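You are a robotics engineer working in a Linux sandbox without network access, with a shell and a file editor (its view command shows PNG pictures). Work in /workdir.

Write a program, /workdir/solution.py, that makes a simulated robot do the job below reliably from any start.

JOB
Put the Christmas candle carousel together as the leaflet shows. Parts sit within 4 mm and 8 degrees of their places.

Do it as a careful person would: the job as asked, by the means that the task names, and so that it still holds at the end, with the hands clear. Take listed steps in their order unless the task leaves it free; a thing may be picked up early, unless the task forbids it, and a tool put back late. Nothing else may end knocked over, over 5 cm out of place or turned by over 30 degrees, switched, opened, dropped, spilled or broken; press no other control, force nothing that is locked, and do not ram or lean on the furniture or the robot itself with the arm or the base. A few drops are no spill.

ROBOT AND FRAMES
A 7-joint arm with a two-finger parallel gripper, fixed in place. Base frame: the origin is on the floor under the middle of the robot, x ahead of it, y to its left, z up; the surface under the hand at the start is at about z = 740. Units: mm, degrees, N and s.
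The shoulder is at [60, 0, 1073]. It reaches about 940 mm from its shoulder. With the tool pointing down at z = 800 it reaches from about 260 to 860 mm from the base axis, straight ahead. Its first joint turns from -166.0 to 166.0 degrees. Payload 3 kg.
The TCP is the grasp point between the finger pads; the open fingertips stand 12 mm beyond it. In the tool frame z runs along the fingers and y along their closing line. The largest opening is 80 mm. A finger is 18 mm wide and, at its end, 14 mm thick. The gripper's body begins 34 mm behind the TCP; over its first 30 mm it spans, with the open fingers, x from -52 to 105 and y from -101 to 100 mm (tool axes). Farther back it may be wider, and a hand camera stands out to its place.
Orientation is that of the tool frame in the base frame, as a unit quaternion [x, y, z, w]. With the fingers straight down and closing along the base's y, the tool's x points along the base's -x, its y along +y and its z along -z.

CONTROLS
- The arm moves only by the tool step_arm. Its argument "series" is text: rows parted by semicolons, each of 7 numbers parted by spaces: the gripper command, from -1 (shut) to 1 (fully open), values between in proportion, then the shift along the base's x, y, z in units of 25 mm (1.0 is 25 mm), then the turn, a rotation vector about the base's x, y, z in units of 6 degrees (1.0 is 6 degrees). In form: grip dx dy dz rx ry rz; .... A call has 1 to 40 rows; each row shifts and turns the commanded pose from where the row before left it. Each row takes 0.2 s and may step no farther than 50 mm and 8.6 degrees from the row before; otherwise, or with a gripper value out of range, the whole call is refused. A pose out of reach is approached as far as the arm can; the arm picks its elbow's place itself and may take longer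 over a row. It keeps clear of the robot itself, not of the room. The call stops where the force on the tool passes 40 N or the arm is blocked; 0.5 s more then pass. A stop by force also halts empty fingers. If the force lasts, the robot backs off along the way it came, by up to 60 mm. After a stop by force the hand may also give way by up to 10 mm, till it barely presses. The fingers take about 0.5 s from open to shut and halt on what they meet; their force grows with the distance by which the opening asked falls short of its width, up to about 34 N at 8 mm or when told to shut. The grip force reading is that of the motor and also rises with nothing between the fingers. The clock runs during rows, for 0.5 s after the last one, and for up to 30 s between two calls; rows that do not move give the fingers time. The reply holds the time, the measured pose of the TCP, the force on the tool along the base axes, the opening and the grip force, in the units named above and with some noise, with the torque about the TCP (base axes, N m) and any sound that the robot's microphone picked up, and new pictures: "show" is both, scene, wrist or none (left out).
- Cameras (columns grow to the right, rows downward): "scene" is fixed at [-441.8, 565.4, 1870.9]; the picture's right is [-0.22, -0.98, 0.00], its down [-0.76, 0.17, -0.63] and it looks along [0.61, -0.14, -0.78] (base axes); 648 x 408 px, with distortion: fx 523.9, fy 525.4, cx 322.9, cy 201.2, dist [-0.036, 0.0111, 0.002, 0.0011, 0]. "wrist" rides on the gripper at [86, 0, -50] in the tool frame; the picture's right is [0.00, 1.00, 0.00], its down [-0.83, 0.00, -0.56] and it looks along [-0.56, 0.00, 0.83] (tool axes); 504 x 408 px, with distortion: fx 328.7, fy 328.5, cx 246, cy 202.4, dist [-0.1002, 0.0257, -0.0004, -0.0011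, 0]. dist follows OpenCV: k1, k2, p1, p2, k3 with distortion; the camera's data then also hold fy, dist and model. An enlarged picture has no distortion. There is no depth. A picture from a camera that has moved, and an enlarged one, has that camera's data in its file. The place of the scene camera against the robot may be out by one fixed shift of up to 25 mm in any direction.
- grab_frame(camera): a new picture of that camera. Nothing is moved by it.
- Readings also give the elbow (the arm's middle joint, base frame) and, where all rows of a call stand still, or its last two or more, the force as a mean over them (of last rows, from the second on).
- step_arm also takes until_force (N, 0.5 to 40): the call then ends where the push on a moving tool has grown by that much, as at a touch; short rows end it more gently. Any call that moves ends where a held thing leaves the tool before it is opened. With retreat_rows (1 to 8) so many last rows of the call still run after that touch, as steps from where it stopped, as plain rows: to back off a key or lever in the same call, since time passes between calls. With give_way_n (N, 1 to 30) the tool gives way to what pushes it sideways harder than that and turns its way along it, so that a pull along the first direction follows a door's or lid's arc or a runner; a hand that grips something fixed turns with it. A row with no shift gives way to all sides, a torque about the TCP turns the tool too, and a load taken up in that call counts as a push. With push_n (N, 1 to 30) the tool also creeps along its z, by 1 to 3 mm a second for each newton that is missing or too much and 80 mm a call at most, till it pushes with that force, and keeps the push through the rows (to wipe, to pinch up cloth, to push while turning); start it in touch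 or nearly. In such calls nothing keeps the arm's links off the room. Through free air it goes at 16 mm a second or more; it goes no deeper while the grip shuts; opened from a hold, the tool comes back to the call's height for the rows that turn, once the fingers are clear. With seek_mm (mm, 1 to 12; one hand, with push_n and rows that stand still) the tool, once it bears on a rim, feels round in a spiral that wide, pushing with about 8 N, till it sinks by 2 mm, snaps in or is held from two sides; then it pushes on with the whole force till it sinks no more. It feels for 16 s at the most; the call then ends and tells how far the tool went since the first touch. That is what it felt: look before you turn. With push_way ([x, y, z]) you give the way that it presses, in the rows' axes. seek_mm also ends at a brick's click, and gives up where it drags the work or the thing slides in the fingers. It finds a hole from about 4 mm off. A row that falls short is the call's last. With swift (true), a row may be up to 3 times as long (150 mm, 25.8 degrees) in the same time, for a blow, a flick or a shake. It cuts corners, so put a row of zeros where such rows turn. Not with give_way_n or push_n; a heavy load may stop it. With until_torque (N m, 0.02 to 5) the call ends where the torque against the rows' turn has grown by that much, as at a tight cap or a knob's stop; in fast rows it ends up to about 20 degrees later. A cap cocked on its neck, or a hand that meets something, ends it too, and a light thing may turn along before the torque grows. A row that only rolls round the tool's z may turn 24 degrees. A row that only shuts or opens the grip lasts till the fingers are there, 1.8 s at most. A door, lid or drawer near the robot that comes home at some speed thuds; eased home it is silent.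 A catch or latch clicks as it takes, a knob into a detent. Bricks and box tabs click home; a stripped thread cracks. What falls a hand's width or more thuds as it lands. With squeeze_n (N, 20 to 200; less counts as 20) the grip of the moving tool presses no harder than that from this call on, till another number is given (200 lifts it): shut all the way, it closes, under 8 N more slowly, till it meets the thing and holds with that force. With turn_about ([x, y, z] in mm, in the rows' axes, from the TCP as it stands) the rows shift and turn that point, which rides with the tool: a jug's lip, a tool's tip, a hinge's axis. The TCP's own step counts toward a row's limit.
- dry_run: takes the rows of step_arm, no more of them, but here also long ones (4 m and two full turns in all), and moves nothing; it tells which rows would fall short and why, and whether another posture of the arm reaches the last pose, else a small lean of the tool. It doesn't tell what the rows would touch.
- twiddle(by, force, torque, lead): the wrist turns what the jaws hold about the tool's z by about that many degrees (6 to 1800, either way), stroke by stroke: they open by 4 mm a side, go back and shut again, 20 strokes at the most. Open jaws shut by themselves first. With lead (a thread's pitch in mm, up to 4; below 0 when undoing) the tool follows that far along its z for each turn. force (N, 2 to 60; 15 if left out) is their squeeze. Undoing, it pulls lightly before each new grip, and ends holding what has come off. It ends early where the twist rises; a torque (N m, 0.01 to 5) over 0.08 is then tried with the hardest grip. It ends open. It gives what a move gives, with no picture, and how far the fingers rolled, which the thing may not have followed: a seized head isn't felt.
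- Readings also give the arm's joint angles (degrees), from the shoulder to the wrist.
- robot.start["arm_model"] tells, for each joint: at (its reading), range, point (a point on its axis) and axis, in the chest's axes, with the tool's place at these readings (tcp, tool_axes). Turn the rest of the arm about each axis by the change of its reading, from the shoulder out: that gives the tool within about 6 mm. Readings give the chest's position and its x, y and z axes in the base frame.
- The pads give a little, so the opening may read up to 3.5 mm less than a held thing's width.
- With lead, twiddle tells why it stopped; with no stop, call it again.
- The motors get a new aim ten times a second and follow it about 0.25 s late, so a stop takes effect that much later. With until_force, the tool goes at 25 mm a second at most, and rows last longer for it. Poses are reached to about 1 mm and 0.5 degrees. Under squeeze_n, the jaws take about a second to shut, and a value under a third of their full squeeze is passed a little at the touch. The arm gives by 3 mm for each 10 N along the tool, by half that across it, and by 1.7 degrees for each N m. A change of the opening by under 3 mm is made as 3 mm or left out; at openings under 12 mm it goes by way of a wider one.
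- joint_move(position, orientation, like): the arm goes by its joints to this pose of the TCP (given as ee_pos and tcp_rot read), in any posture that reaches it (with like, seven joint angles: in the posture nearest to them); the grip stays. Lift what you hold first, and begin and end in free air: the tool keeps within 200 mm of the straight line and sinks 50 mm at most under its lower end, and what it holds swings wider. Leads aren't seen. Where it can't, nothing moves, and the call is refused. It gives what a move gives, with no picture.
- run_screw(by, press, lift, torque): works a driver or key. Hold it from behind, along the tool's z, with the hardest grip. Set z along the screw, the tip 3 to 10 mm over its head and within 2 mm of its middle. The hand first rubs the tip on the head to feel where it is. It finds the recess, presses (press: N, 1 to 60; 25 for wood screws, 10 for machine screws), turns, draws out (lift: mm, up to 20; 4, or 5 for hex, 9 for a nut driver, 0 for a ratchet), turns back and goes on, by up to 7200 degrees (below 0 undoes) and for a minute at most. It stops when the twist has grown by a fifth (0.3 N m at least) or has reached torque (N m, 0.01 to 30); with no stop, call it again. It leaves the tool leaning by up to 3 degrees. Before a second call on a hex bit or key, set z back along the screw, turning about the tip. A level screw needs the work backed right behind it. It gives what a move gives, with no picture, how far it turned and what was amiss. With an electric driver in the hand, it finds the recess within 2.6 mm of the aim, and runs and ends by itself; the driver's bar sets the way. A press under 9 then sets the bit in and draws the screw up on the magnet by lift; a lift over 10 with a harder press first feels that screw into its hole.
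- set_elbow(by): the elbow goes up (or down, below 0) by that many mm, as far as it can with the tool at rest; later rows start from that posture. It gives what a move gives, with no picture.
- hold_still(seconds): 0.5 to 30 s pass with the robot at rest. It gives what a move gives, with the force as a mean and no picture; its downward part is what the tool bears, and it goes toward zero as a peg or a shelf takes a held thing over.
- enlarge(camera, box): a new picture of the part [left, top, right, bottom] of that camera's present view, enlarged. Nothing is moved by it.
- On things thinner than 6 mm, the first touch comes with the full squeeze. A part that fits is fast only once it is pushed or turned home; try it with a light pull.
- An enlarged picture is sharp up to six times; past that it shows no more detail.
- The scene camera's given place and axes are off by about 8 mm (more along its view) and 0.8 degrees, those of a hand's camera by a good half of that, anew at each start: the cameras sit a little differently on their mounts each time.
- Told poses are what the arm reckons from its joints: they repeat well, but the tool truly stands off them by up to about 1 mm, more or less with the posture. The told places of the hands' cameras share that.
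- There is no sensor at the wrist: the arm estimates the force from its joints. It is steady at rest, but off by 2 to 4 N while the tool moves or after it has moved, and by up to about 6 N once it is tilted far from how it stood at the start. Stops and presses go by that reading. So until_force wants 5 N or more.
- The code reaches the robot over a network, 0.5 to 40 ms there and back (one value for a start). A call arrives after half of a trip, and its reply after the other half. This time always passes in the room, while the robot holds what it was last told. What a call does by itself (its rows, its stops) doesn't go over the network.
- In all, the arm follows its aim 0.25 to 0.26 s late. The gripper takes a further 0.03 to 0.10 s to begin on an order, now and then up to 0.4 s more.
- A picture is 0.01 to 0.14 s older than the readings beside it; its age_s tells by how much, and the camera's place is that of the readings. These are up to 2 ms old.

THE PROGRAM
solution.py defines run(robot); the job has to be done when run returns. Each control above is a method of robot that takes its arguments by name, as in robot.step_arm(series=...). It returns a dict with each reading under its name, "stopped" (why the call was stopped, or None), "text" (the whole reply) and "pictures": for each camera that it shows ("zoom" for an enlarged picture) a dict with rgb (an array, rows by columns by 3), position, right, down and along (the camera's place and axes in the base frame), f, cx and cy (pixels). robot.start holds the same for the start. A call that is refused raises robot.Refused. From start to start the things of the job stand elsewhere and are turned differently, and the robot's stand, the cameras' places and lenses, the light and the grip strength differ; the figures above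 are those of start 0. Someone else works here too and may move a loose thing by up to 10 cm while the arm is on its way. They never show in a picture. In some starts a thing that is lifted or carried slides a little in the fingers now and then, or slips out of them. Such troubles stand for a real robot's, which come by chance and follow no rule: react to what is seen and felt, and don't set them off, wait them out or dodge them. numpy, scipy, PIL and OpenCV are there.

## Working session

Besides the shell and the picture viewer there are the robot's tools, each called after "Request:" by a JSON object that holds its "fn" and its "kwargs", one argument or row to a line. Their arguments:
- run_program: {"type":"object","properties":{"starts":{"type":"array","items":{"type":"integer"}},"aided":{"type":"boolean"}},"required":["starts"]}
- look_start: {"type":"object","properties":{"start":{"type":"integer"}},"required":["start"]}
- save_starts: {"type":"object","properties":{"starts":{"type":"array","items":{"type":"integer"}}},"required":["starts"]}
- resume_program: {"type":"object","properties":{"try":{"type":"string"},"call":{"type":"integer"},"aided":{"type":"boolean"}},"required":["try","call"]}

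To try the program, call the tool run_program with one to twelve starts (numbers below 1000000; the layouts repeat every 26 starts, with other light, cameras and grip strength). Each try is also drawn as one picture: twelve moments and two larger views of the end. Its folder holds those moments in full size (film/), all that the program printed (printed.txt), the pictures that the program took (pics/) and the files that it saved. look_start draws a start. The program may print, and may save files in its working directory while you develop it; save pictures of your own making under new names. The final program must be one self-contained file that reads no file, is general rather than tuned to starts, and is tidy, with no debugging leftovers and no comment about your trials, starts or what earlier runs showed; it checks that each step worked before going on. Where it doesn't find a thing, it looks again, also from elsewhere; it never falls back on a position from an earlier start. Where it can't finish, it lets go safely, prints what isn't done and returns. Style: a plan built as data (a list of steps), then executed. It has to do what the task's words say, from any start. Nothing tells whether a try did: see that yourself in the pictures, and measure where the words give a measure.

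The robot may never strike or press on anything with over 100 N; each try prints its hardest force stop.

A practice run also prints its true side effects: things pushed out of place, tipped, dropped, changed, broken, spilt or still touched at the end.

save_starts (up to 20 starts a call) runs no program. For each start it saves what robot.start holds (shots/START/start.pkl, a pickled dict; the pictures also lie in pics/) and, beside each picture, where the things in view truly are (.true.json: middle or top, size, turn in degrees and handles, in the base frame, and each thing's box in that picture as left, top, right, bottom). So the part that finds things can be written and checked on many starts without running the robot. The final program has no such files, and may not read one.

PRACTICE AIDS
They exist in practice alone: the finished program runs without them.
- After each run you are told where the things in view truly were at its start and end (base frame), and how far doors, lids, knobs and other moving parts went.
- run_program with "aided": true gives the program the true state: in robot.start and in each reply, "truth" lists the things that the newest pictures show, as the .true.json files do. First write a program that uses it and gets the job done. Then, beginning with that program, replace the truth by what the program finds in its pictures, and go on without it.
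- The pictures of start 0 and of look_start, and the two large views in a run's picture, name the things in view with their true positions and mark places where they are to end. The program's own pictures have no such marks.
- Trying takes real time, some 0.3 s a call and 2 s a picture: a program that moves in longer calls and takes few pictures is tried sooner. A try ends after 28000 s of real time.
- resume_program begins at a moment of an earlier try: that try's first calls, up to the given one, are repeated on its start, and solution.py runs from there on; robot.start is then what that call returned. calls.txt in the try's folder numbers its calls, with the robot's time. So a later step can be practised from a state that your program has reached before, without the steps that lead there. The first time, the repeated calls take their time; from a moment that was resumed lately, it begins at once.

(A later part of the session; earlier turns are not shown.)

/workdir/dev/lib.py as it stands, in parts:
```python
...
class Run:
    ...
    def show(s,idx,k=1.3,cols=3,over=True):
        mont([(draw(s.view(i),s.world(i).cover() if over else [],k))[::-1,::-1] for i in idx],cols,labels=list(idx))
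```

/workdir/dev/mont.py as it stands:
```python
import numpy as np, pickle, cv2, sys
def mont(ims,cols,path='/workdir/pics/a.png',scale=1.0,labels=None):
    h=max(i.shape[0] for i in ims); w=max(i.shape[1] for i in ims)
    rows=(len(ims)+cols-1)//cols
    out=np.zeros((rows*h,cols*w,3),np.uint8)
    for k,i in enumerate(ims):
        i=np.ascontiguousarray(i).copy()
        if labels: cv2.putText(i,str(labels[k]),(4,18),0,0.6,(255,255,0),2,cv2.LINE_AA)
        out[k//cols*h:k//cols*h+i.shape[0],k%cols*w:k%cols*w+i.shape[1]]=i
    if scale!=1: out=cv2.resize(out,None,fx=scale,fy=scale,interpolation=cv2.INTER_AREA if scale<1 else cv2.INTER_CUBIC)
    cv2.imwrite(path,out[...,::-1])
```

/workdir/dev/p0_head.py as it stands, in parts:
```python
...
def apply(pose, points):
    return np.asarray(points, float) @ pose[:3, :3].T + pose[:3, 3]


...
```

```bash
cd /workdir/dev; python3 - <<'E'
from lib import *
for n,i in (('018_start0',72),('018_start2',62),('018_start2',40)):
    r=Run(n); print(n,[(a,np.round(np.linalg.svd(p[:3,:3])[1],3).tolist()) for a,p,h in r.shots[i]['things'] if a in('base','hub')])
r=Run('018_start9')
for i in range(19,30):
    x=r.shots[i]; print(i,[(t['centre'],t['tilt'],t['yaw']) for t in x['truth'] if 'snow' in t['name'] or 'turnt' in t['name']],[np.round(apply(p,(0,0,24.5)),1) for a,p,h in x['things'] if a=='snowman'])
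r.show([19,20,22,24,27,28],k=1.1)
E
cd ../runs; for d in 018_start*; do awk -v d=$d '/ move /{m=$3" "$4; t=$NF; tt=$(NF-1)} /inserted/{ if($3>2 && $4=="[0") print d,$1,m,tt,t,$3}' $d/log.txt; done; grep -h ' seat ' 018*/log.txt | awk '{print $3}' | sort -n | tail -5 | tr '\n' ' ';  grep -h ' seat ' 018*/log.txt | awk '{print $4}' | sort -n | tail -5 | tr '\n' ' '; grep -c 'gripped' 018*/log.txt | tr '\n' ' '
```

```text
018_start0 [('base', [1.0, 0.995, 0.992]), ('hub', [0.999, 0.985, 0.977])]
018_start2 [('base', [1.006, 1.004, 1.003]), ('hub', [1.0, 1.0, 1.0])]
018_start2 [('base', [1.0, 1.0, 1.0]), ('hub', [1.0, 1.0, 1.0])]
19 [([538.0, 385.0, 837.0], 0, -104.0), ([898.0, 279.0, 764.0], 0, 76.0)] [array([898.6, 277.7, 764.5])]
20 [([538.0, 385.0, 837.0], 0, -104.0), ([898.0, 279.0, 835.0], 0, 76.0)] [array([897.8, 279.1, 834.1])]
21 [([538.0, 385.0, 837.0], 0, -104.0), ([551.0, 416.0, 842.0], 2, -83.0)] [array([551.4, 416.2, 841.8])]
22 [([538.0, 385.0, 837.0], 0, -104.0), ([552.0, 415.0, 817.0], 2, -85.0)] [array([552.4, 415.1, 816.3])]
23 [([538.0, 384.0, 837.0], 0, -104.0), ([553.0, 415.0, 816.0], 3, -86.0)] [array([553.5, 414.7, 815.9])]
24 [([537.0, 384.0, 837.0], 0, -104.0), ([552.0, 415.0, 817.0], 4, -86.0)] [array([553.3, 414.7, 816.2])]
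25 [([537.0, 384.0, 837.0], 0, -104.0), ([552.0, 414.0, 817.0], 5, -86.0)] [array([552.6, 413.5, 816. ])]
26 [([537.0, 384.0, 837.0], 0, -103.0), ([552.0, 415.0, 816.0], 7, -86.0)] [array([552.1, 414. , 815.6])]
27 [([537.0, 384.0, 837.0], 0, -102.0), ([552.0, 415.0, 817.0], 9, -85.0)] [array([552.7, 414.9, 816.2])]
28 [([537.0, 385.0, 837.0], 0, -102.0), ([551.0, 415.0, 816.0], 3, -85.0)] [array([551.6, 415.1, 815.8])]
29 [([537.0, 384.0, 837.0], 0, -101.0), ([48.0, 654.0, 811.0], 4, -30.0)] [array([ 48.1, 654.9, 810.5])]
018_start1 318 hub 58 0.2 179.9) 2.20
018_start10 482 vane 9.40 0.1 -152.0) 5.21
018_start11 435 vane 9.40 0.3 152.1) 14.64
018_start5 234 candle 14 0.1 179.7) 10.54
018_start5 527 vane 9.40 -0.0 -152.0) 6.77
018_start6 138 snowman 21 -12.0 179.9) 10.27
018_start6 417 hub 58 -1.9 179.6) 24.34
018_start8 208 candle 14 0.2 179.8) 11.47
018_start9 94 snowman 21 36.0 -180.0) 8.72
018_start9 286 candle 14 0.3 179.6) 13.62
2.64 3.03 3.32 3.54 4.23 3.64 3.70 3.70 6.01 8.65 018_start0/log.txt:13 018_start1/log.txt:23 018_start10/log.txt:21 018_start11/log.txt:15 018_start12/log.txt:12 018_start2/log.txt:20 018_start4/log.txt:13 018_start5/log.txt:17 018_start6/log.txt:23 018_start7/log.txt:13 018_start8/log.txt:23 018_start9/log.txt:13 
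```

View /workdir/pics/a.png

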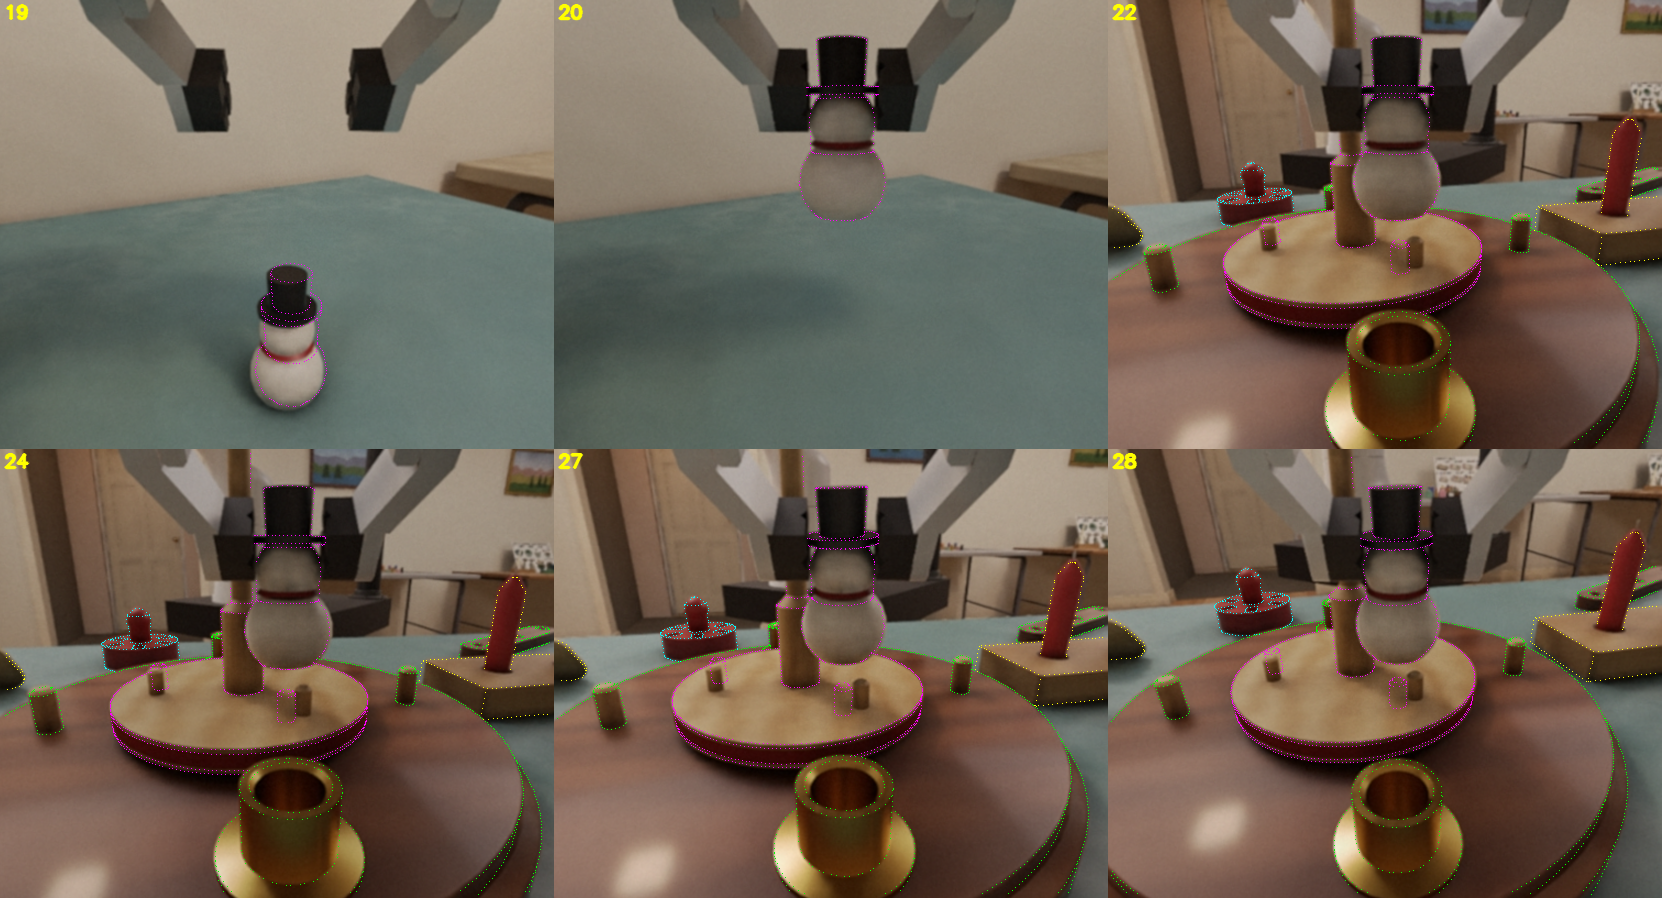

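```bash
cd /workdir/dev; ./lg 018_start9 45 88; ./lg 018_start6 108 146;  ./lg 018_start11 405 436; ./lg 018_start10 470 492;  ./lg 018_start5 515 540
```

```text
#13   46 calibrate [  1.7   2.5 -13.5  -0.3   0.2   0.2] 0.70
  46 move turntable 8 0.13 (450.0 553.3 739.7|70.9 0.0 -0.0) tool (449.9 553.4 864.7|-109.1 -0.0 -180.0)
#14   50   sight turntable (449.5 553.4 740.0|70.7 -0.1 -0.0) 0.74 631 1
  53   gripped 7.90 (450.1 553.5 865.5|-109.3 0.1 -179.8)
  57   sight turntable (449.9 552.6 810.1|69.8 -0.1 -0.2) 0.79 828 1
#15   60   sight turntable (538.2 384.8 831.8|16.2 -0.2 0.2) 0.69 843 1
#16   60   sight base (537.6 384.8 740.3|136.1 0.0 0.0) 0.69 415 1
  63   sight turntable (538.2 384.9 807.8|15.8 -0.3 0.2) 0.69 825 1
#17   63   sight base (537.6 384.8 740.3|136.2 0.0 0.0) 0.74 593 1
  65   inserted -0.22 [0 0] [-2.  -1.   0.9] (538.5 384.5 889.5|-162.1 0.1 179.8)
#18   70   sight base (537.7 384.7 740.3|136.1 0.0 0.0) 0.75 660 1
  70   sight turntable (537.6 384.6 765.0|16.3 -0.3 -0.0) 0.75 636 1
  70   seat 0.77 0.27
  70   seat 0.80 0.30
  70 move snowman 21 4.10 (898.6 277.7 740.0|0.0 -0.0 -0.0) tool (898.6 277.7 778.0|-165.0 36.0 -180.0)
#19   75   sight snowman (896.6 278.8 740.0|-0.0 0.2 -0.1) 0.54 244 5
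  78   gripped 19.80 (896.7 278.8 778.6|-165.1 35.9 -179.9)
  82   sight snowman (897.3 278.8 809.6|15.5 1.5 -0.5) 0.54 220 32
#20   88   sight snowman (551.1 416.4 817.4|-142.5 -0.1 -0.8) 0.56 219 32
#21   88   sight turntable (538.3 384.7 764.2|125.2 0.1 0.3) 0.67 794 1
 109   inserted -0.34 [0 0] [0.2 0.1 0.8] (342.7 410.0 888.7|-154.2 -0.2 -179.8)
#24  114   sight base (343.1 409.4 740.5|129.6 0.0 0.0) 0.79 614 1
 114   sight turntable (343.0 409.3 764.3|8.8 -0.0 0.2) 0.78 698 1
 114   seat 0.29 0.16
 114   seat 0.29 0.15
 114 move snowman 21 1.60 (506.1 -12.0 740.0|-0.0 -0.0 0.1) tool (506.1 -12.0 778.0|-180.0 -12.0 179.9)
#25  119   sight snowman (505.5 -13.9 740.0|-0.0 0.2 0.0) 0.73 204 1
 122   gripped 19.30 (505.4 -14.2 778.5|179.9 -12.1 -180.0)
 126   sight snowman (504.2 -14.5 810.2|-0.2 0.9 0.1) 0.57 199 1
#26  132   sight snowman (355.4 441.0 818.0|39.0 -0.2 0.5) 0.60 185 1
#27  132   sight turntable (343.4 409.3 763.8|129.1 -0.2 -0.1) 0.81 634 1
 135   sight snowman (355.3 441.0 793.0|38.8 -0.9 0.5) 0.58 191 1
#28  135   sight turntable (343.7 409.3 763.5|129.1 -0.2 -0.0) 0.83 551 1
 137   stop step_arm stopped in row 4: the force on the tool  [0.7 0.  0.6]
 138   inserted 10.27 [0 0] [ 0.6 -0.1  0.6] (357.3 442.9 819.4|-140.5 -11.7 -179.4)
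 141   sight snowman (355.9 440.0 792.4|39.1 0.5 -0.2) 0.62 186 1
#29  141   sight turntable (343.6 408.9 763.7|129.0 -0.2 -0.0) 0.82 549 1
 143   stop step_arm stopped in row 3: the force on the tool  [ 1.4 -0.9  1.1]
 144   inserted 11.18 [1.4 0. ] [ 1.3 -0.9  1. ] (358.2 443.1 819.6|-140.4 -11.3 -179.8)
 407   sight vane (726.3 200.8 812.0|-132.0 -11.3 -89.1) 0.64 305 1
#75  412 move vane 9.40 0.99 (728.9 199.9 755.3|-138.9 0.3 -27.9) tool (734.7 190.1 776.5|-138.9 0.3 152.1)
#76  416   sight vane (727.4 201.7 755.3|-136.5 0.9 -30.0) 0.76 194 1
 419   gripped 8.90 (734.4 191.6 776.6|-136.4 0.7 150.2)
 423   sight vane (751.2 176.6 815.7|-136.8 0.8 -30.5) 0.61 222 1
#77  429   sight vane (400.8 401.0 953.0|-102.8 4.3 -0.4) 0.61 222 1
#78  429   sight hub (403.3 417.7 886.2|-164.4 -0.0 -0.0) 0.42 142 3
 432   sight vane (400.6 404.4 928.5|-104.4 0.9 -0.4) 0.64 212 1
#79  432   sight hub (404.0 417.2 886.1|-164.5 -0.1 -0.1) 0.84 16 1
 434   stop step_arm stopped in row 3: the force on the tool  [-0.3 -5.5  0. ]
 435   inserted 14.64 [0 0] [-0.2 -5.4  0.7] (403.7 412.2 951.4|-104.6 -5.4 -178.7)
 471   sight vane (867.8 61.4 814.0|64.4 -1.0 -29.3) 0.73 57 1
#88  476   sight vane (540.7 464.6 951.9|133.9 -1.1 0.9) 0.62 70 1
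#89  476   sight hub (555.0 449.2 884.2|13.8 1.7 -0.6) 0.66 593 1
 479   sight vane (540.7 464.8 926.9|134.6 0.1 1.1) 0.62 72 1
#90  479   sight hub (555.1 449.0 884.3|13.7 1.8 -0.9) 0.62 536 1
 481   stop step_arm stopped in row 4: the force on the tool  [-1.8  0.   0.7]
 482   inserted 5.21 [0 0] [-1.5  0.6 -0.1] (540.0 466.9 940.8|-47.6 1.9 176.3)
 485   sight vane (540.5 464.6 925.8|133.1 -0.2 1.7) 0.66 70 1
#91  485   sight hub (554.9 449.1 884.3|13.9 0.9 -1.6) 0.63 556 1
 487   stop step_arm stopped in row 4: the force on the tool  [-0.2  1.2  1.3]
 488   inserted 5.62 [1.4 0. ] [0.1 1.4 0.3] (537.3 469.0 940.7|-47.1 0.8 176.3)
 491   sight vane (539.9 465.0 925.4|133.6 0.7 1.6) 0.65 69 1
#92  491   sight hub (555.0 449.1 884.3|15.0 0.4 -1.5) 0.64 558 1
 516   sight vane (558.8 349.0 950.6|-41.1 2.7 0.6) 0.65 72 1
#100  516   sight hub (542.9 362.0 883.5|79.0 0.2 -0.1) 0.66 812 1
 521   sight vane (546.9 382.7 950.5|78.7 0.8 0.5) 0.59 78 1
#101  521   sight hub (543.1 362.3 883.6|79.2 0.9 -0.7) 0.60 884 1
 524   sight vane (547.2 384.2 925.3|79.1 0.6 -0.8) 0.68 71 1
#102  524   sight hub (543.3 362.1 883.7|79.2 1.1 -0.7) 0.58 801 1
 526   stop step_arm stopped in row 4: the force on the tool  [ 1.2 -0.3  3.6]
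 527   inserted 6.77 [0 0] [1.1 0.2 3.8] (547.1 386.4 939.3|-103.4 2.8 -178.2)
 530   sight vane (546.9 384.7 924.0|78.0 0.6 -0.3) 0.72 66 1
#103  530   sight hub (543.4 362.8 883.7|79.6 1.3 -0.7) 0.59 802 1
 532   stop step_arm stopped in row 4: the force on the tool  [ 1.9 -0.5  1.8]
 533   inserted 6.95 [1.4 0. ] [2.  0.7 3.2] (547.6 388.9 939.5|-102.0 2.2 -177.8)
 536   sight vane (547.5 385.0 924.5|78.0 1.1 -0.6) 0.78 67 1
#104  536   sight hub (543.5 362.6 883.8|78.9 1.3 -0.7) 0.57 800 1
 538   stop step_arm stopped in row 4: the force on the tool  [1.7 0.4 2.3]
 539   inserted 6.69 [-1.4  0. ] [1.8 0.7 3. ] (546.7 384.9 939.4|-101.1 1.9 -177.6)
```

```bash
cd /workdir/dev && wc -l p*.py hook.py && cat p0_head.py p1_shapes.py
```

```text
   83 p0_head.py
  145 p1_shapes.py
  168 p2_see.py
  134 p3_arm.py
  383 p4_world.py
  277 p5_plan.py
  404 p6_job.py
   27 p_test.py
   51 hook.py
 1672 total
"""Puts the Christmas candle carousel together in the order of its leaflet.

Lengths are in mm and angles in degrees; a pose is a 4 x 4 matrix in the robot's base frame.
"""
from collections import namedtuple
from itertools import product

import cv2
import numpy as np
from scipy.spatial import cKDTree
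from scipy.spatial.transform import Rotation

TABLE = 740.0
X, Y, Z = np.eye(3)
EYE = np.eye(4)


class Trouble(Exception):
    """A move or a check did not turn out as planned; `place` is where to look for the reason."""

    def __init__(self, text, place=None):
        super().__init__(text)
        self.place = place


# ---------------------------------------------------------------- poses

def unit(v):
    return v / np.maximum(np.linalg.norm(v, axis=-1, keepdims=True), 1e-9)


def frame(position=(0, 0, 0), axes=np.eye(3)):
    pose = np.eye(4)
    pose[:3, :3], pose[:3, 3] = axes, position
    return pose


def shift(x=0., y=0., z=0.):
    return frame((x, y, z))


def turn(axis, degrees):
    return frame(axes=Rotation.from_rotvec(axis * degrees, degrees=True).as_matrix())


def twist(v):
    """The pose for a shift v[:3] and a rotation vector v[3:6]."""
    return frame(v[:3], Rotation.from_rotvec(v[3:6], degrees=True).as_matrix())


def inverse(pose):
    return frame(-pose[:3, :3].T @ pose[:3, 3], pose[:3, :3].T)


def apply(pose, points):
    return np.asarray(points, float) @ pose[:3, :3].T + pose[:3, 3]


def rotation_between(a, b):
    return Rotation.from_matrix(b[:3, :3] @ a[:3, :3].T).as_rotvec(degrees=True)


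def angle_between(a, b):
    return np.linalg.norm(rotation_between(a, b))


def distance(a, b):
    return np.linalg.norm(a[:3, 3] - b[:3, 3])


def bearing(v):
    return np.degrees(np.arctan2(v[1], v[0]))


def lean(pose):
    """The angle between a pose's z axis and the vertical."""
    return np.degrees(np.arccos(np.clip(pose[2, 2], -1, 1)))


def on_table(x, y, yaw=0.):
    return shift(x, y, TABLE) @ turn(Z, yaw)


# ---------------------------------------------------------------- shapes

def circle(radius, centre=(0, 0), start=0, end=360):
    count = int(np.clip(9 * np.sqrt(radius), 16, 96) * (end - start) / 360)
    angles = np.radians(np.linspace(start, end, count, endpoint=end - start < 360))
    return radius * np.c_[np.cos(angles), np.sin(angles)] + centre


def rectangle(x0, x1, y0, y1):
    return np.array([(x0, y0), (x1, y0), (x1, y1), (x0, y1)], float)


class Solid:
    """A stack of convex rings: sampled edges for fitting and convex pieces for covering."""

    def __init__(self, rings, pose=EYE):
        self.rings, self.pose = rings, pose
        rings = apply(pose, rings)
        up, count = pose[:3, 2], rings.shape[1]
        along, rise = np.roll(rings, -1, 1) - rings, np.diff(rings, axis=0)
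        sides = unit(np.cross(along[:-1], rise))
        faces = np.concatenate([np.tile(-up, (1, count, 1)), sides, np.tile(up, (1, count, 1))])
        if len(rings) == 1:
            faces[0] = up
        start, run, one, other = (np.vstack([a.reshape(-1, 3), b.reshape(-1, 3)]) for a, b in (
            (rings, rings[:-1]), (along, rise),
            (faces[:-1], sides), (faces[1:], np.roll(sides, 1, 1))))
        bend = (one * other).sum(1)
        crease = (bend < .8) | (bend > .99999) & (np.arange(len(bend)) < rings.size // 3)
        convex = (np.cross(other, one) * run).sum(1) > 0
        pieces = np.ceil(np.linalg.norm(run, axis=1) / 1.5).astype(int)
        edge = np.repeat(np.arange(len(run)), pieces)
        share = (np.arange(len(edge)) - (np.cumsum(pieces) - pieces)[edge] + .5) / pieces[edge]
        self.edges = np.c_[start[edge] + run[edge] * share[:, None], unit(run)[edge], one[edge], other[edge],
                           crease[edge], convex[edge], (np.linalg.norm(run, axis=1) / np.maximum(pieces, 1))[edge]]
        self.pieces = []
        for low, high, side in zip(rings, rings[1:], sides):
            if (high[0] - low[0]) @ up > .3:
                planes = np.r_[np.c_[side, (side * low).sum(1)], [[*up, high[0] @ up], [*-up, -low[0] @ up]]]
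                self.pieces.append((np.vstack([low, high]), planes))
        rim = self.edges[np.isclose(self.edges[:, :3] @ up, rings[-1, 0] @ up), :3]
        middle = rim.mean(0)
        steps = np.linspace(0, 1, int(np.linalg.norm(rim - middle, axis=1).max() / 4) + 2)
        self.lid = (middle + steps[:, None, None] * (rim - middle)).reshape(-1, 3)


def lathe(profile, x=0., y=0.):
    outline = circle(max(r for r, _ in profile))
    outline /= np.hypot(*outline[0])
    return Solid([np.c_[outline * r, np.full(len(outline), z)] for r, z in profile], shift(x, y))


def prism(outline, *levels, pose=EYE):
    """An outline drawn up between two levels; with one level, a mark such as a hole's rim."""
    return Solid([np.c_[outline, np.full(len(outline), z)] for z in levels], pose)


class Shape:
    """Several solids that move as one."""

    def __init__(self, *solids):
        self.solids = solids
        self.edges = np.vstack([solid.edges for solid in solids])
        self.pieces = [piece for solid in solids for piece in solid.pieces]
        self.corners = np.vstack([corners for corners, _ in self.pieces])
        self.breaks = np.cumsum([len(corners) for corners, _ in self.pieces])[:-1]
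        self.centres = np.array([corners.mean(0) for corners, _ in self.pieces])
        self.radii = np.array([np.linalg.norm(c - c.mean(0), axis=1).max() for c, _ in self.pieces])
        self.size = np.ptp(self.corners, axis=0).max()
        self.middle = (self.corners.min(0) + self.corners.max(0)) / 2
        skin = np.vstack([self.corners, self.edges[:, :3]] + [solid.lid for solid in solids])
        cells = np.floor(skin / max(3, self.size / 50)).astype(int)
        self.cloud = skin[np.unique(cells, axis=0, return_index=True)[1]]

    def contour(self, eye, spacing):
        """Points and directions of the outline and the creases that face the eye."""
        edges = self.edges
        sight = eye - edges[:, :3]
        one, other = (sight * edges[:, 6:9]).sum(1) > 0, (sight * edges[:, 9:12]).sum(1) > 0
        edges = edges[(one ^ other) & (edges[:, 13] > 0) | one & other & (edges[:, 12] > 0)]
        edges = edges[np.unique(np.cumsum(edges[:, 14]) // spacing, return_index=True)[1]]
        return edges[:, :3], edges[:, 3:6]

    def hides(self, points, eye):
        """Which of the points lie behind this shape, seen from the eye."""
        hidden = np.zeros(len(points), bool)
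        centres = self.centres - eye
        near = (centres ** 2).sum(1) - (unit(points - eye) @ centres.T) ** 2 < self.radii ** 2
        for i in np.flatnonzero(near.any(0)):
            planes = self.pieces[i][1]
            slope = (points[near[:, i]] - eye) @ planes[:, :3].T
            cut = (planes[:, 3] - .15 - planes[:, :3] @ eye) / np.where(slope == 0, 1e-9, slope)
            hidden[near[:, i]] |= np.where(slope < 0, cut, 0).max(1) < np.where(slope < 0, 1, cut).min(1, initial=1)
        return hidden

    def paint(self, size, project):
        """The silhouette as a mask; `project` takes the shape's points to pixels."""
        mask = np.zeros(size, np.uint8)
        pixels = np.clip(project(self.corners) * 8, -3e4, 3e4).round().astype(np.int32)
        for piece in np.split(pixels, self.breaks):
            cv2.fillConvexPoly(mask, cv2.convexHull(piece), 1, shift=3)
        return mask


def ball(radius, height, start, end):
    angles = np.radians(np.linspace(start, end, 5))
    return list(zip(radius * np.cos(angles), height + radius * np.sin(angles)))


BLADE = [(11, 5.3), (68.9, 18.9), (75, 17.85), (79.5, 14.2), (82, 8.6)]
BLADE_PITCH = 28.

BASE = Shape(
    lathe([(104.6, 0), (104.6, 12), (99.8, 14), (98.8, 14), (98.8, 20)]),
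    lathe([(10.2, 20), (10.2, 22), (2.5, 22), (2.5, 55.5), (1.5, 56.5)]),
    *(lathe([(4.2, 20), (4.2, 35), (3, 36.2)], x=x) for x in (-74, 74)),
    *(lathe([(16, 20), (16, 22.3), (10.5, 23), (10.5, 38)], y=y) for y in (-78, 78)),
    *(prism(circle(8.6, (0, y)), 38) for y in (-78, 78)))
TURNTABLE = Shape(
    lathe([(50, 0), (50, 1.2), (50, 6.5), (50, 8), (8, 8), (8, 40), (4, 43), (4, 145.8), (2.8, 147)]),
    *(lathe([(3, 8), (3, 17), (2, 18)], *apply(turn(Z, a), (34, 0, 0))[:2]) for a in (60, 180, 300)))
TREE = Shape(lathe([(10, 0), (10, 10), (14.5, 10), (7.5, 27), (12, 27), (4.4, 43), (8, 43), (1, 58)]))
SNOWMAN = Shape(lathe([*ball(13.2, 10, -49, 45), (9.5, 21), *ball(9.7, 27.3, -18, 45),
                       (10.5, 35), (10.5, 37), (6.4, 37), (7, 49)]))
CANDLE = Shape(lathe([(7, 0), (7, 60), (1.3, 68)]))
POST = Shape(lathe([(11, 0), (11, 8), (11, 13), (11, 20), (7.3, 24), (9.3, 35.5), (8.9, 52), (7.05, 71),
                    (9.5, 76), (9.5, 90.5), (4, 90.5), (4, 102.8), (2.8, 104)]))
BRIDGE = Shape(
    prism(np.vstack([circle(14, (76, 0), -90, 90), circle(14, (-76, 0), 90, 270)]), 0, 12),
    *(prism(circle(r, (x, 0)), 12) for x, r in ((-74, 6.7), (0, 7.5), (74, 6.7))))
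HUB = Shape(
    lathe([(29, 0), (29, 18), (8, 18), (8, 30), (9.5, 34), (8.2, 39.5), (2, 44.5)]),
    *(prism(rectangle(15.25, 26.75, -4.25, 4.25), 18, pose=turn(Z, a)) for a in range(0, 360, 60)))
VANE = Shape(
    prism(rectangle(-7, 11, -4.7, 4.7), 0, 18),
    prism(rectangle(-4.4, 4.4, -2.75, 2.75), -14, 0),
    prism([(x, -y) for x, y in BLADE] + BLADE[::-1], -1.2, 1.2, pose=shift(z=10) @ turn(X, BLADE_PITCH)))
VANE_RACK = Shape(prism(rectangle(-155, 155, -25, 25), 0, 22))
POST_RACK = Shape(prism(rectangle(-115, 115, -30, 30), 0, 18))
LEAFLET = Shape(prism(rectangle(-210, 210, 0, 297), -2, 0, pose=shift(z=5) @ turn(X, 60)),
                prism(rectangle(-210, 210, 2, 160), 0, 2))
FINGER = Shape(prism(rectangle(-9, 9, 0, 14), -7, 12.5),
               Solid([np.c_[rectangle(-11, 11, 10, 27), np.full(4, -34)], np.c_[rectangle(-9, 9, 2, 16), np.full(4, -7)]]))
```

```bash
cd /workdir/dev && cat p2_see.py p3_arm.py
```

```text
# ---------------------------------------------------------------- pictures

def sample(image, pixels):
    return cv2.remap(image, np.float32(pixels), None, cv2.INTER_LINEAR, borderMode=cv2.BORDER_CONSTANT)


def grow(mask, by):
    return cv2.dilate(mask, cv2.getStructuringElement(cv2.MORPH_ELLIPSE, (2 * by + 1,) * 2))


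def shrink(mask, by):
    return 1 - grow(1 - mask, by)


def table_tint(views):
    """The table's hue and brightness: the coolest of the colours that fill much of the pictures."""
    hues = np.vstack([view.hues()[::6, ::6].reshape(-1, 3) for view in views])
    hues = hues[(hues[:, 1] < .13) & (hues[:, 2] > 3.6)]
    tint = np.median(hues[hues[:, 0] < np.percentile(hues[:, 0], 15)], 0)
    for _ in range(3):
        tint = np.median(hues[np.abs(hues - tint)[:, :2].max(1) < .07], 0)
    return tint


class View:
    """A picture without distortion, with the pose of its camera; `near` holds the fingers and their load."""

    def __init__(self, picture, tool, opening):
        axes = Rotation.from_matrix(np.c_[picture['right'], picture['down'], picture['along']]).as_matrix()
        self.pose, self.tool = frame(picture['position'], axes), tool
        self.near = [(FINGER, tool @ turn(Z, side) @ shift(y=opening / 2)) for side in (0, 180)]
        self.focal, self.centre = picture['f'], np.array([picture['cx'], picture['cy']])
        lens = np.array([[self.focal, 0, picture['cx']], [0, self.focal, picture['cy']], [0, 0, 1]])
        true_lens = lens.copy()
        true_lens[1, 1] = picture.get('fy', self.focal)
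        self.rgb = cv2.undistort(np.ascontiguousarray(picture['rgb']), true_lens,
                                 np.asarray(picture.get('dist', np.zeros(5)), float), None, lens)
        self.size = self.rgb.shape[:2]
        self.soft = cv2.GaussianBlur(20 * np.sqrt(self.rgb + np.float32(8)), (0, 0), .9)
        across, down = (cv2.Sobel(self.soft, -1, *way, scale=.125) for way in ((1, 0), (0, 1)))
        grain = np.dstack([(across ** 2 - down ** 2).sum(2), 2 * (across * down).sum(2)])
        self.grain = cv2.GaussianBlur(grain / ((across ** 2 + down ** 2).sum(2, keepdims=True) + 25), (0, 0), 1.2)
        self.colours, self.clear, self.over_table = {}, None, None

    def hues(self):
        """Red and blue against green, and the brightness, all as logarithms."""
        red, green, blue = cv2.split(np.log(cv2.GaussianBlur(np.float32(self.rgb), (0, 0), .8) + 6))
        return np.dstack([red - green, blue - green, green])

    def sort_colours(self, tint):
        red, blue, light = cv2.split(self.hues() - np.float32(tint))
        wood = (red > .13) & (red < .85) & (blue < -.12)
        self.colours = {'table': (np.abs(red) < .1) & (np.abs(blue) < .1),
                        'green': (red < -.08) & (blue < -.15),
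                        'red': (red > .8) | (red > .45) & (blue > -.12),
                        'pale': wood & (red - light / 4 < .7),
                        'dark': wood & (red - light / 4 > .55),
                        'grey': (red > .1) & (red < .45) & (blue > -.13),
                        'warm': red > .25}
        self.clear = grow(sum(self.mask(*body) for body in self.near), 5) == 0

    @property
    def eye(self):
        return self.pose[:3, 3]

    def pixels(self, points):
        """Projects points that are given in the camera's frame."""
        return points[..., :2] / np.maximum(points[..., 2:], 1) * self.focal + self.centre

    def project(self, points):
        return self.pixels(apply(inverse(self.pose), points))

    def ground(self):
        """Where the ray of each pixel meets the level of the table."""
        pixels = np.dstack(np.meshgrid(*map(np.arange, self.size[::-1])))
        rays = np.dstack([(pixels - self.centre) / self.focal, np.ones(self.size)]) @ self.pose[:3, :3].T
        return (self.eye + rays * (TABLE - self.eye[2]) / np.minimum(rays[..., 2:], -1e-3))[..., :2]

    def holds(self, pixels, margin=3):
        return ((pixels > margin) & (pixels < np.array(self.size[::-1]) - 1 - margin)).all(-1)

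    def mask(self, shape, pose):
        return shape.paint(self.size, lambda points: self.project(apply(pose, points)))

    def outline(self, shape, pose, cover):
        """Points and directions, in the shape's frame, of its edges that nothing covers."""
        eye = apply(inverse(pose), self.eye)
        points, runs = shape.contour(eye, 3 * np.linalg.norm(eye - shape.middle) / self.focal)
        seen = self.holds(self.project(apply(pose, points)))
        points, runs = points[seen], runs[seen]
        seen = ~shape.hides(points, eye)
        for other, where in [*cover, *self.near]:
            seen &= ~other.hides(apply(inverse(where) @ pose, points), apply(inverse(where), self.eye))
        return points[seen], runs[seen]

    def edges_near(self, pixels, normals, reach):
        """Offsets along the normals to the likeliest edges, and the strengths of those."""
        steps = np.arange(-reach - 1.5, reach + 1.6, .5)
        line = pixels[:, None] + steps[:, None] * normals[:, None]
        aside = normals[:, None, ::-1] * (-1.5, 1.5)
        profile = sum(cv2.remap(self.soft, np.float32(line + k * aside), None, cv2.INTER_CUBIC,
                                borderMode=cv2.BORDER_REPLICATE) for k in (-1, 0, 1)) / 3
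        slope = np.linalg.norm(profile[:, 2:] - profile[:, :-2], axis=2)
        before, here, after, steps = slope[:, :-2], slope[:, 1:-1], slope[:, 2:], steps[2:-2]
        merit = ((here >= before) & (here > after)) * here / (here + 2 * reach + 4) * np.exp(-(steps / reach) ** 2)
        best = np.arange(len(pixels)), merit.argmax(1)
        bend = np.minimum(before[best] - 2 * here[best] + after[best], -1e-6)
        found = merit[best] > 0
        return found * (steps[best[1]] + .25 * (before[best] - after[best]) / bend), found * here[best]


Fit = namedtuple('Fit', 'pose support count mount moved')


def normals_of(view, placed, points, runs):
    pixels = view.pixels(apply(placed, points))
    return pixels, unit(view.pixels(apply(placed, points + .1 * runs)) - pixels)[:, ::-1] * (-1, 1)


def glance(shape, pose, views):
    """A quick measure of how well the pictures' grain follows the shape's edges."""
    marks = [np.zeros(10)]
    for view in views:
        placed = inverse(view.pose) @ pose
        eye = inverse(placed)[:3, 3]
        pixels, normals = normals_of(view, placed, *shape.contour(eye, 3 * np.linalg.norm(eye) / view.focal))
        seen = view.holds(pixels)
        if seen.any():
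            (a, b), (x, y) = sample(view.grain, pixels[None, seen])[0].T, normals[seen].T
            marks.append(a * (x * x - y * y) + b * 2 * x * y)
    return np.concatenate(marks).mean()


def refine(shape, pose, views, spread, cover=(), pivot=None, start=None, reaches=(6, 4, 3, 2)):
    """Fits a shape's edges to pictures.

    `spread` is how far the pose may be off along and about the axes of `pivot`; six further numbers
    tell the same of the camera on its mount. `support` is the share of the edges that were found.
    """
    pivot = shift(*apply(pose, shape.middle)) if pivot is None else pivot
    spread = np.r_[spread, np.zeros(12 - len(spread))]
    free, rest = np.flatnonzero(spread), inverse(pivot) @ pose
    moved = np.zeros(12) if start is None else start.copy()
    for reach in reaches:
        rows, offsets, weights = [np.zeros((0, len(free)))], [[]], [[]]
        for view in views:
            def placed(x):
                return inverse(view.pose @ twist(x[6:])) @ pivot @ twist(x[:6]) @ rest
            points, runs = view.outline(shape, view.pose @ placed(moved), cover)
            if len(points):
                pixels, normals = normals_of(view, placed(moved), points, runs)
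                offset, strength = view.edges_near(pixels, normals, reach)
                rows.append(np.transpose([
                    ((view.pixels(apply(placed(moved + .01 * np.eye(12)[i]), points)) - pixels) * normals).sum(1) / .01
                    for i in free]))
                offsets.append(offset)
                weights.append(strength ** 2 / (strength ** 2 + 16))
        rows, offsets, weights = np.vstack(rows), np.concatenate(offsets), np.concatenate(weights)
        step = np.zeros(len(free))
        for scale in (reach, reach / 2, reach / 3, reach / 3):
            trust = weights / (1 + ((offsets - rows @ step) / scale) ** 2) ** 2 / scale ** 2 / 3
            step = np.linalg.solve(rows.T * trust @ rows + np.diag(spread[free] ** -2.),
                                   rows.T * trust @ offsets - moved[free] / spread[free] ** 2)
        moved[free] += step
    support = (weights * np.exp(-(offsets - rows @ step) ** 2 / 1.5)).sum() / (len(weights) + 2)
    return Fit(pivot @ twist(moved[:6]) @ rest, support, len(weights), twist(moved[6:]), moved)


# ---------------------------------------------------------------- the arm

DOWN = frame(axes=np.diag([-1., 1., -1.]))


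def between(start, end, step):
    """Postures from one to another, with no joint turning by more than the step."""
    return np.linspace(start, end, int(np.abs(end - start).max() / step) + 2)


class Arm:
    """Kinematics and moves; `aim` is the pose that the tool was last told to take."""

    def __init__(self, robot):
        self.robot, self.now = robot, robot.start
        model = robot.start['arm_model']
        chest = frame(robot.start['chest position'], np.transpose(robot.start['chest axes']))
        self.zero, self.limits = np.array(model['at']), np.array(model['range']).T
        self.points, self.axes = apply(chest, model['point']), unit(model['axis'] @ chest[:3, :3].T)
        self.home = chest @ frame(model['tcp'], Rotation.from_matrix(np.transpose(model['tool_axes'])).as_matrix())
        self.shoulder = self.points[0]
        self.aim, self.jaws = self.pose, self.opening

    @property
    def pose(self):
        return frame(self.now['ee_pos'], Rotation.from_quat(self.now['tcp_rot']).as_matrix())

    @property
    def opening(self):
        return self.now['opening']

    @property
    def joints(self):
        return np.array(self.now['joint angles'], float)

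    def forward(self, joints):
        """Tool poses, and the points and axes of the joints, for rows of joint angles."""
        link = np.tile(EYE, (len(joints), 1, 1))
        points, axes = np.zeros((2, len(joints), 7, 3))
        for j, (point, axis) in enumerate(zip(self.points, self.axes)):
            points[:, j], axes[:, j] = link[:, :3, :3] @ point + link[:, :3, 3], link[:, :3, :3] @ axis
            step = np.tile(EYE, (len(joints), 1, 1))
            step[:, :3, :3] = Rotation.from_rotvec(
                np.outer(joints[:, j] - self.zero[j], axis), degrees=True).as_matrix()
            step[:, :3, 3] = point - step[:, :3, :3] @ point
            link = link @ step
        return link @ self.home, points, axes

    def solve(self, poses, seed=None):
        """Elbow-up joint angles for the poses, and whether each pose is reached."""
        poses = np.array(poses)
        low, high = self.limits + [[3], [-3]]
        joints = np.tile([0., 20, 0, 115, 0, 45, 0], (len(poses), 1))
        joints[:, 0] = bearing((poses[:, :3, 3] - 200 * poses[:, :3, 2] - self.shoulder).T)
        roll = joints[:, 0] - bearing(np.cross(poses[:, :3, 1], Z).T)
        joints[:, 6] = (roll - (low[6] + high[6]) / 2 + 180) % 360 + (low[6] + high[6]) / 2 - 180
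        if seed is not None:
            joints[:] = seed
        for _ in range(40):
            tool, points, axes = self.forward(joints)
            turned = Rotation.from_matrix(poses[:, :3, :3] @ tool[:, :3, :3].transpose(0, 2, 1)).as_rotvec()
            error = np.c_[poses[:, :3, 3] - tool[:, :3, 3], 200 * turned]
            reached = np.abs(error).max(1) < .3
            if reached.all():
                break
            slopes = np.concatenate([np.cross(axes, tool[:, None, :3, 3] - points), 200 * axes], 2)
            slopes[:, 2] = 0
            step = np.degrees(np.linalg.solve(slopes @ slopes.transpose(0, 2, 1) + 100 * np.eye(7),
                                              slopes @ error[..., None])[..., 0])
            joints = np.clip(joints + step / np.maximum(1, np.abs(step).max(1, keepdims=True) / 20), low, high)
        return joints, reached

    def strain(self, joints):
        """How near the joints are to their limits and to a stretched wrist."""
        room = np.minimum(joints - self.limits[0], self.limits[1] - joints)
        return ((np.maximum(0, 1 - room / 30) ** 2).sum(1) * 4 + np.maximum(0, 1 - joints[:, 5] / 15)
                + np.abs(joints[:, 4]) / 120 + np.abs(joints[:, 6]) / 300)

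    def balls(self, joints):
        """Centres and radii of balls that enclose the wrist and the forearm."""
        _, points, axes = self.forward(joints)
        elbow, wrist, flange = points[:, 3], points[:, 5], points[:, 6]
        centres = [wrist, wrist + 75 * axes[:, 5], wrist - 75 * axes[:, 5], flange - 107 * axes[:, 6],
                   (2 * wrist + elbow) / 3, elbow]
        return np.stack(centres, 1), np.array([62, 60, 60, 75, 95, 110])

    def send(self, rows, **options):
        grip = np.clip(self.jaws / 40 - 1, -1, 1)
        for first in range(0, len(rows), 40):
            series = '; '.join(' '.join(f'{value:.4f}' for value in (grip, *row)) for row in rows[first:first + 40])
            self.now = self.robot.step_arm(series=series, **options)
            if self.now['stopped']:
                return False
        return True

    def line(self, pose, speed=150., **options):
        """Goes straight to the pose; tells whether it got there without a stop."""
        way, turned = pose[:3, 3] - self.aim[:3, 3], rotation_between(self.aim, pose)
        count = int(max(np.linalg.norm(way) / (.2 * speed), np.linalg.norm(turned) / 7)) + 1
        free = self.send([np.r_[way / 25, turned / 6] / count] * count, **options)
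        if free:
            self.aim = pose
        else:
            gone = unit(way) * ((self.pose[:3, 3] - self.aim[:3, 3]) @ unit(way))
            self.aim = shift(*gone) @ self.aim
        if distance(self.aim, self.pose) > 4 or angle_between(self.aim, self.pose) > 2:
            self.aim, free = self.pose, False
        return free

    def swing(self, joints):
        """Goes to a posture by the joints, or in short straight lines where that is refused."""
        poses = self.forward(between(self.joints, joints, 6))[0]
        try:
            self.now = self.robot.joint_move(
                position=poses[-1, :3, 3].tolist(), like=joints.tolist(),
                orientation=Rotation.from_matrix(poses[-1, :3, :3]).as_quat().tolist())
        except self.robot.Refused:
            return all(self.line(pose) for pose in poses[1:])
        arrived = not self.now['stopped'] and distance(poses[-1], self.pose) < 4
        self.aim = poses[-1] if arrived else self.pose
        return arrived

    def grip(self, opening, **options):
        self.jaws = opening
        self.send([np.zeros(6)], **options)

    def wait(self, seconds):
        self.now = self.robot.hold_still(seconds=seconds)

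    def picture(self):
        self.wait(.5)
        return self.robot.grab_frame(camera='wrist')['pictures']['wrist']
```

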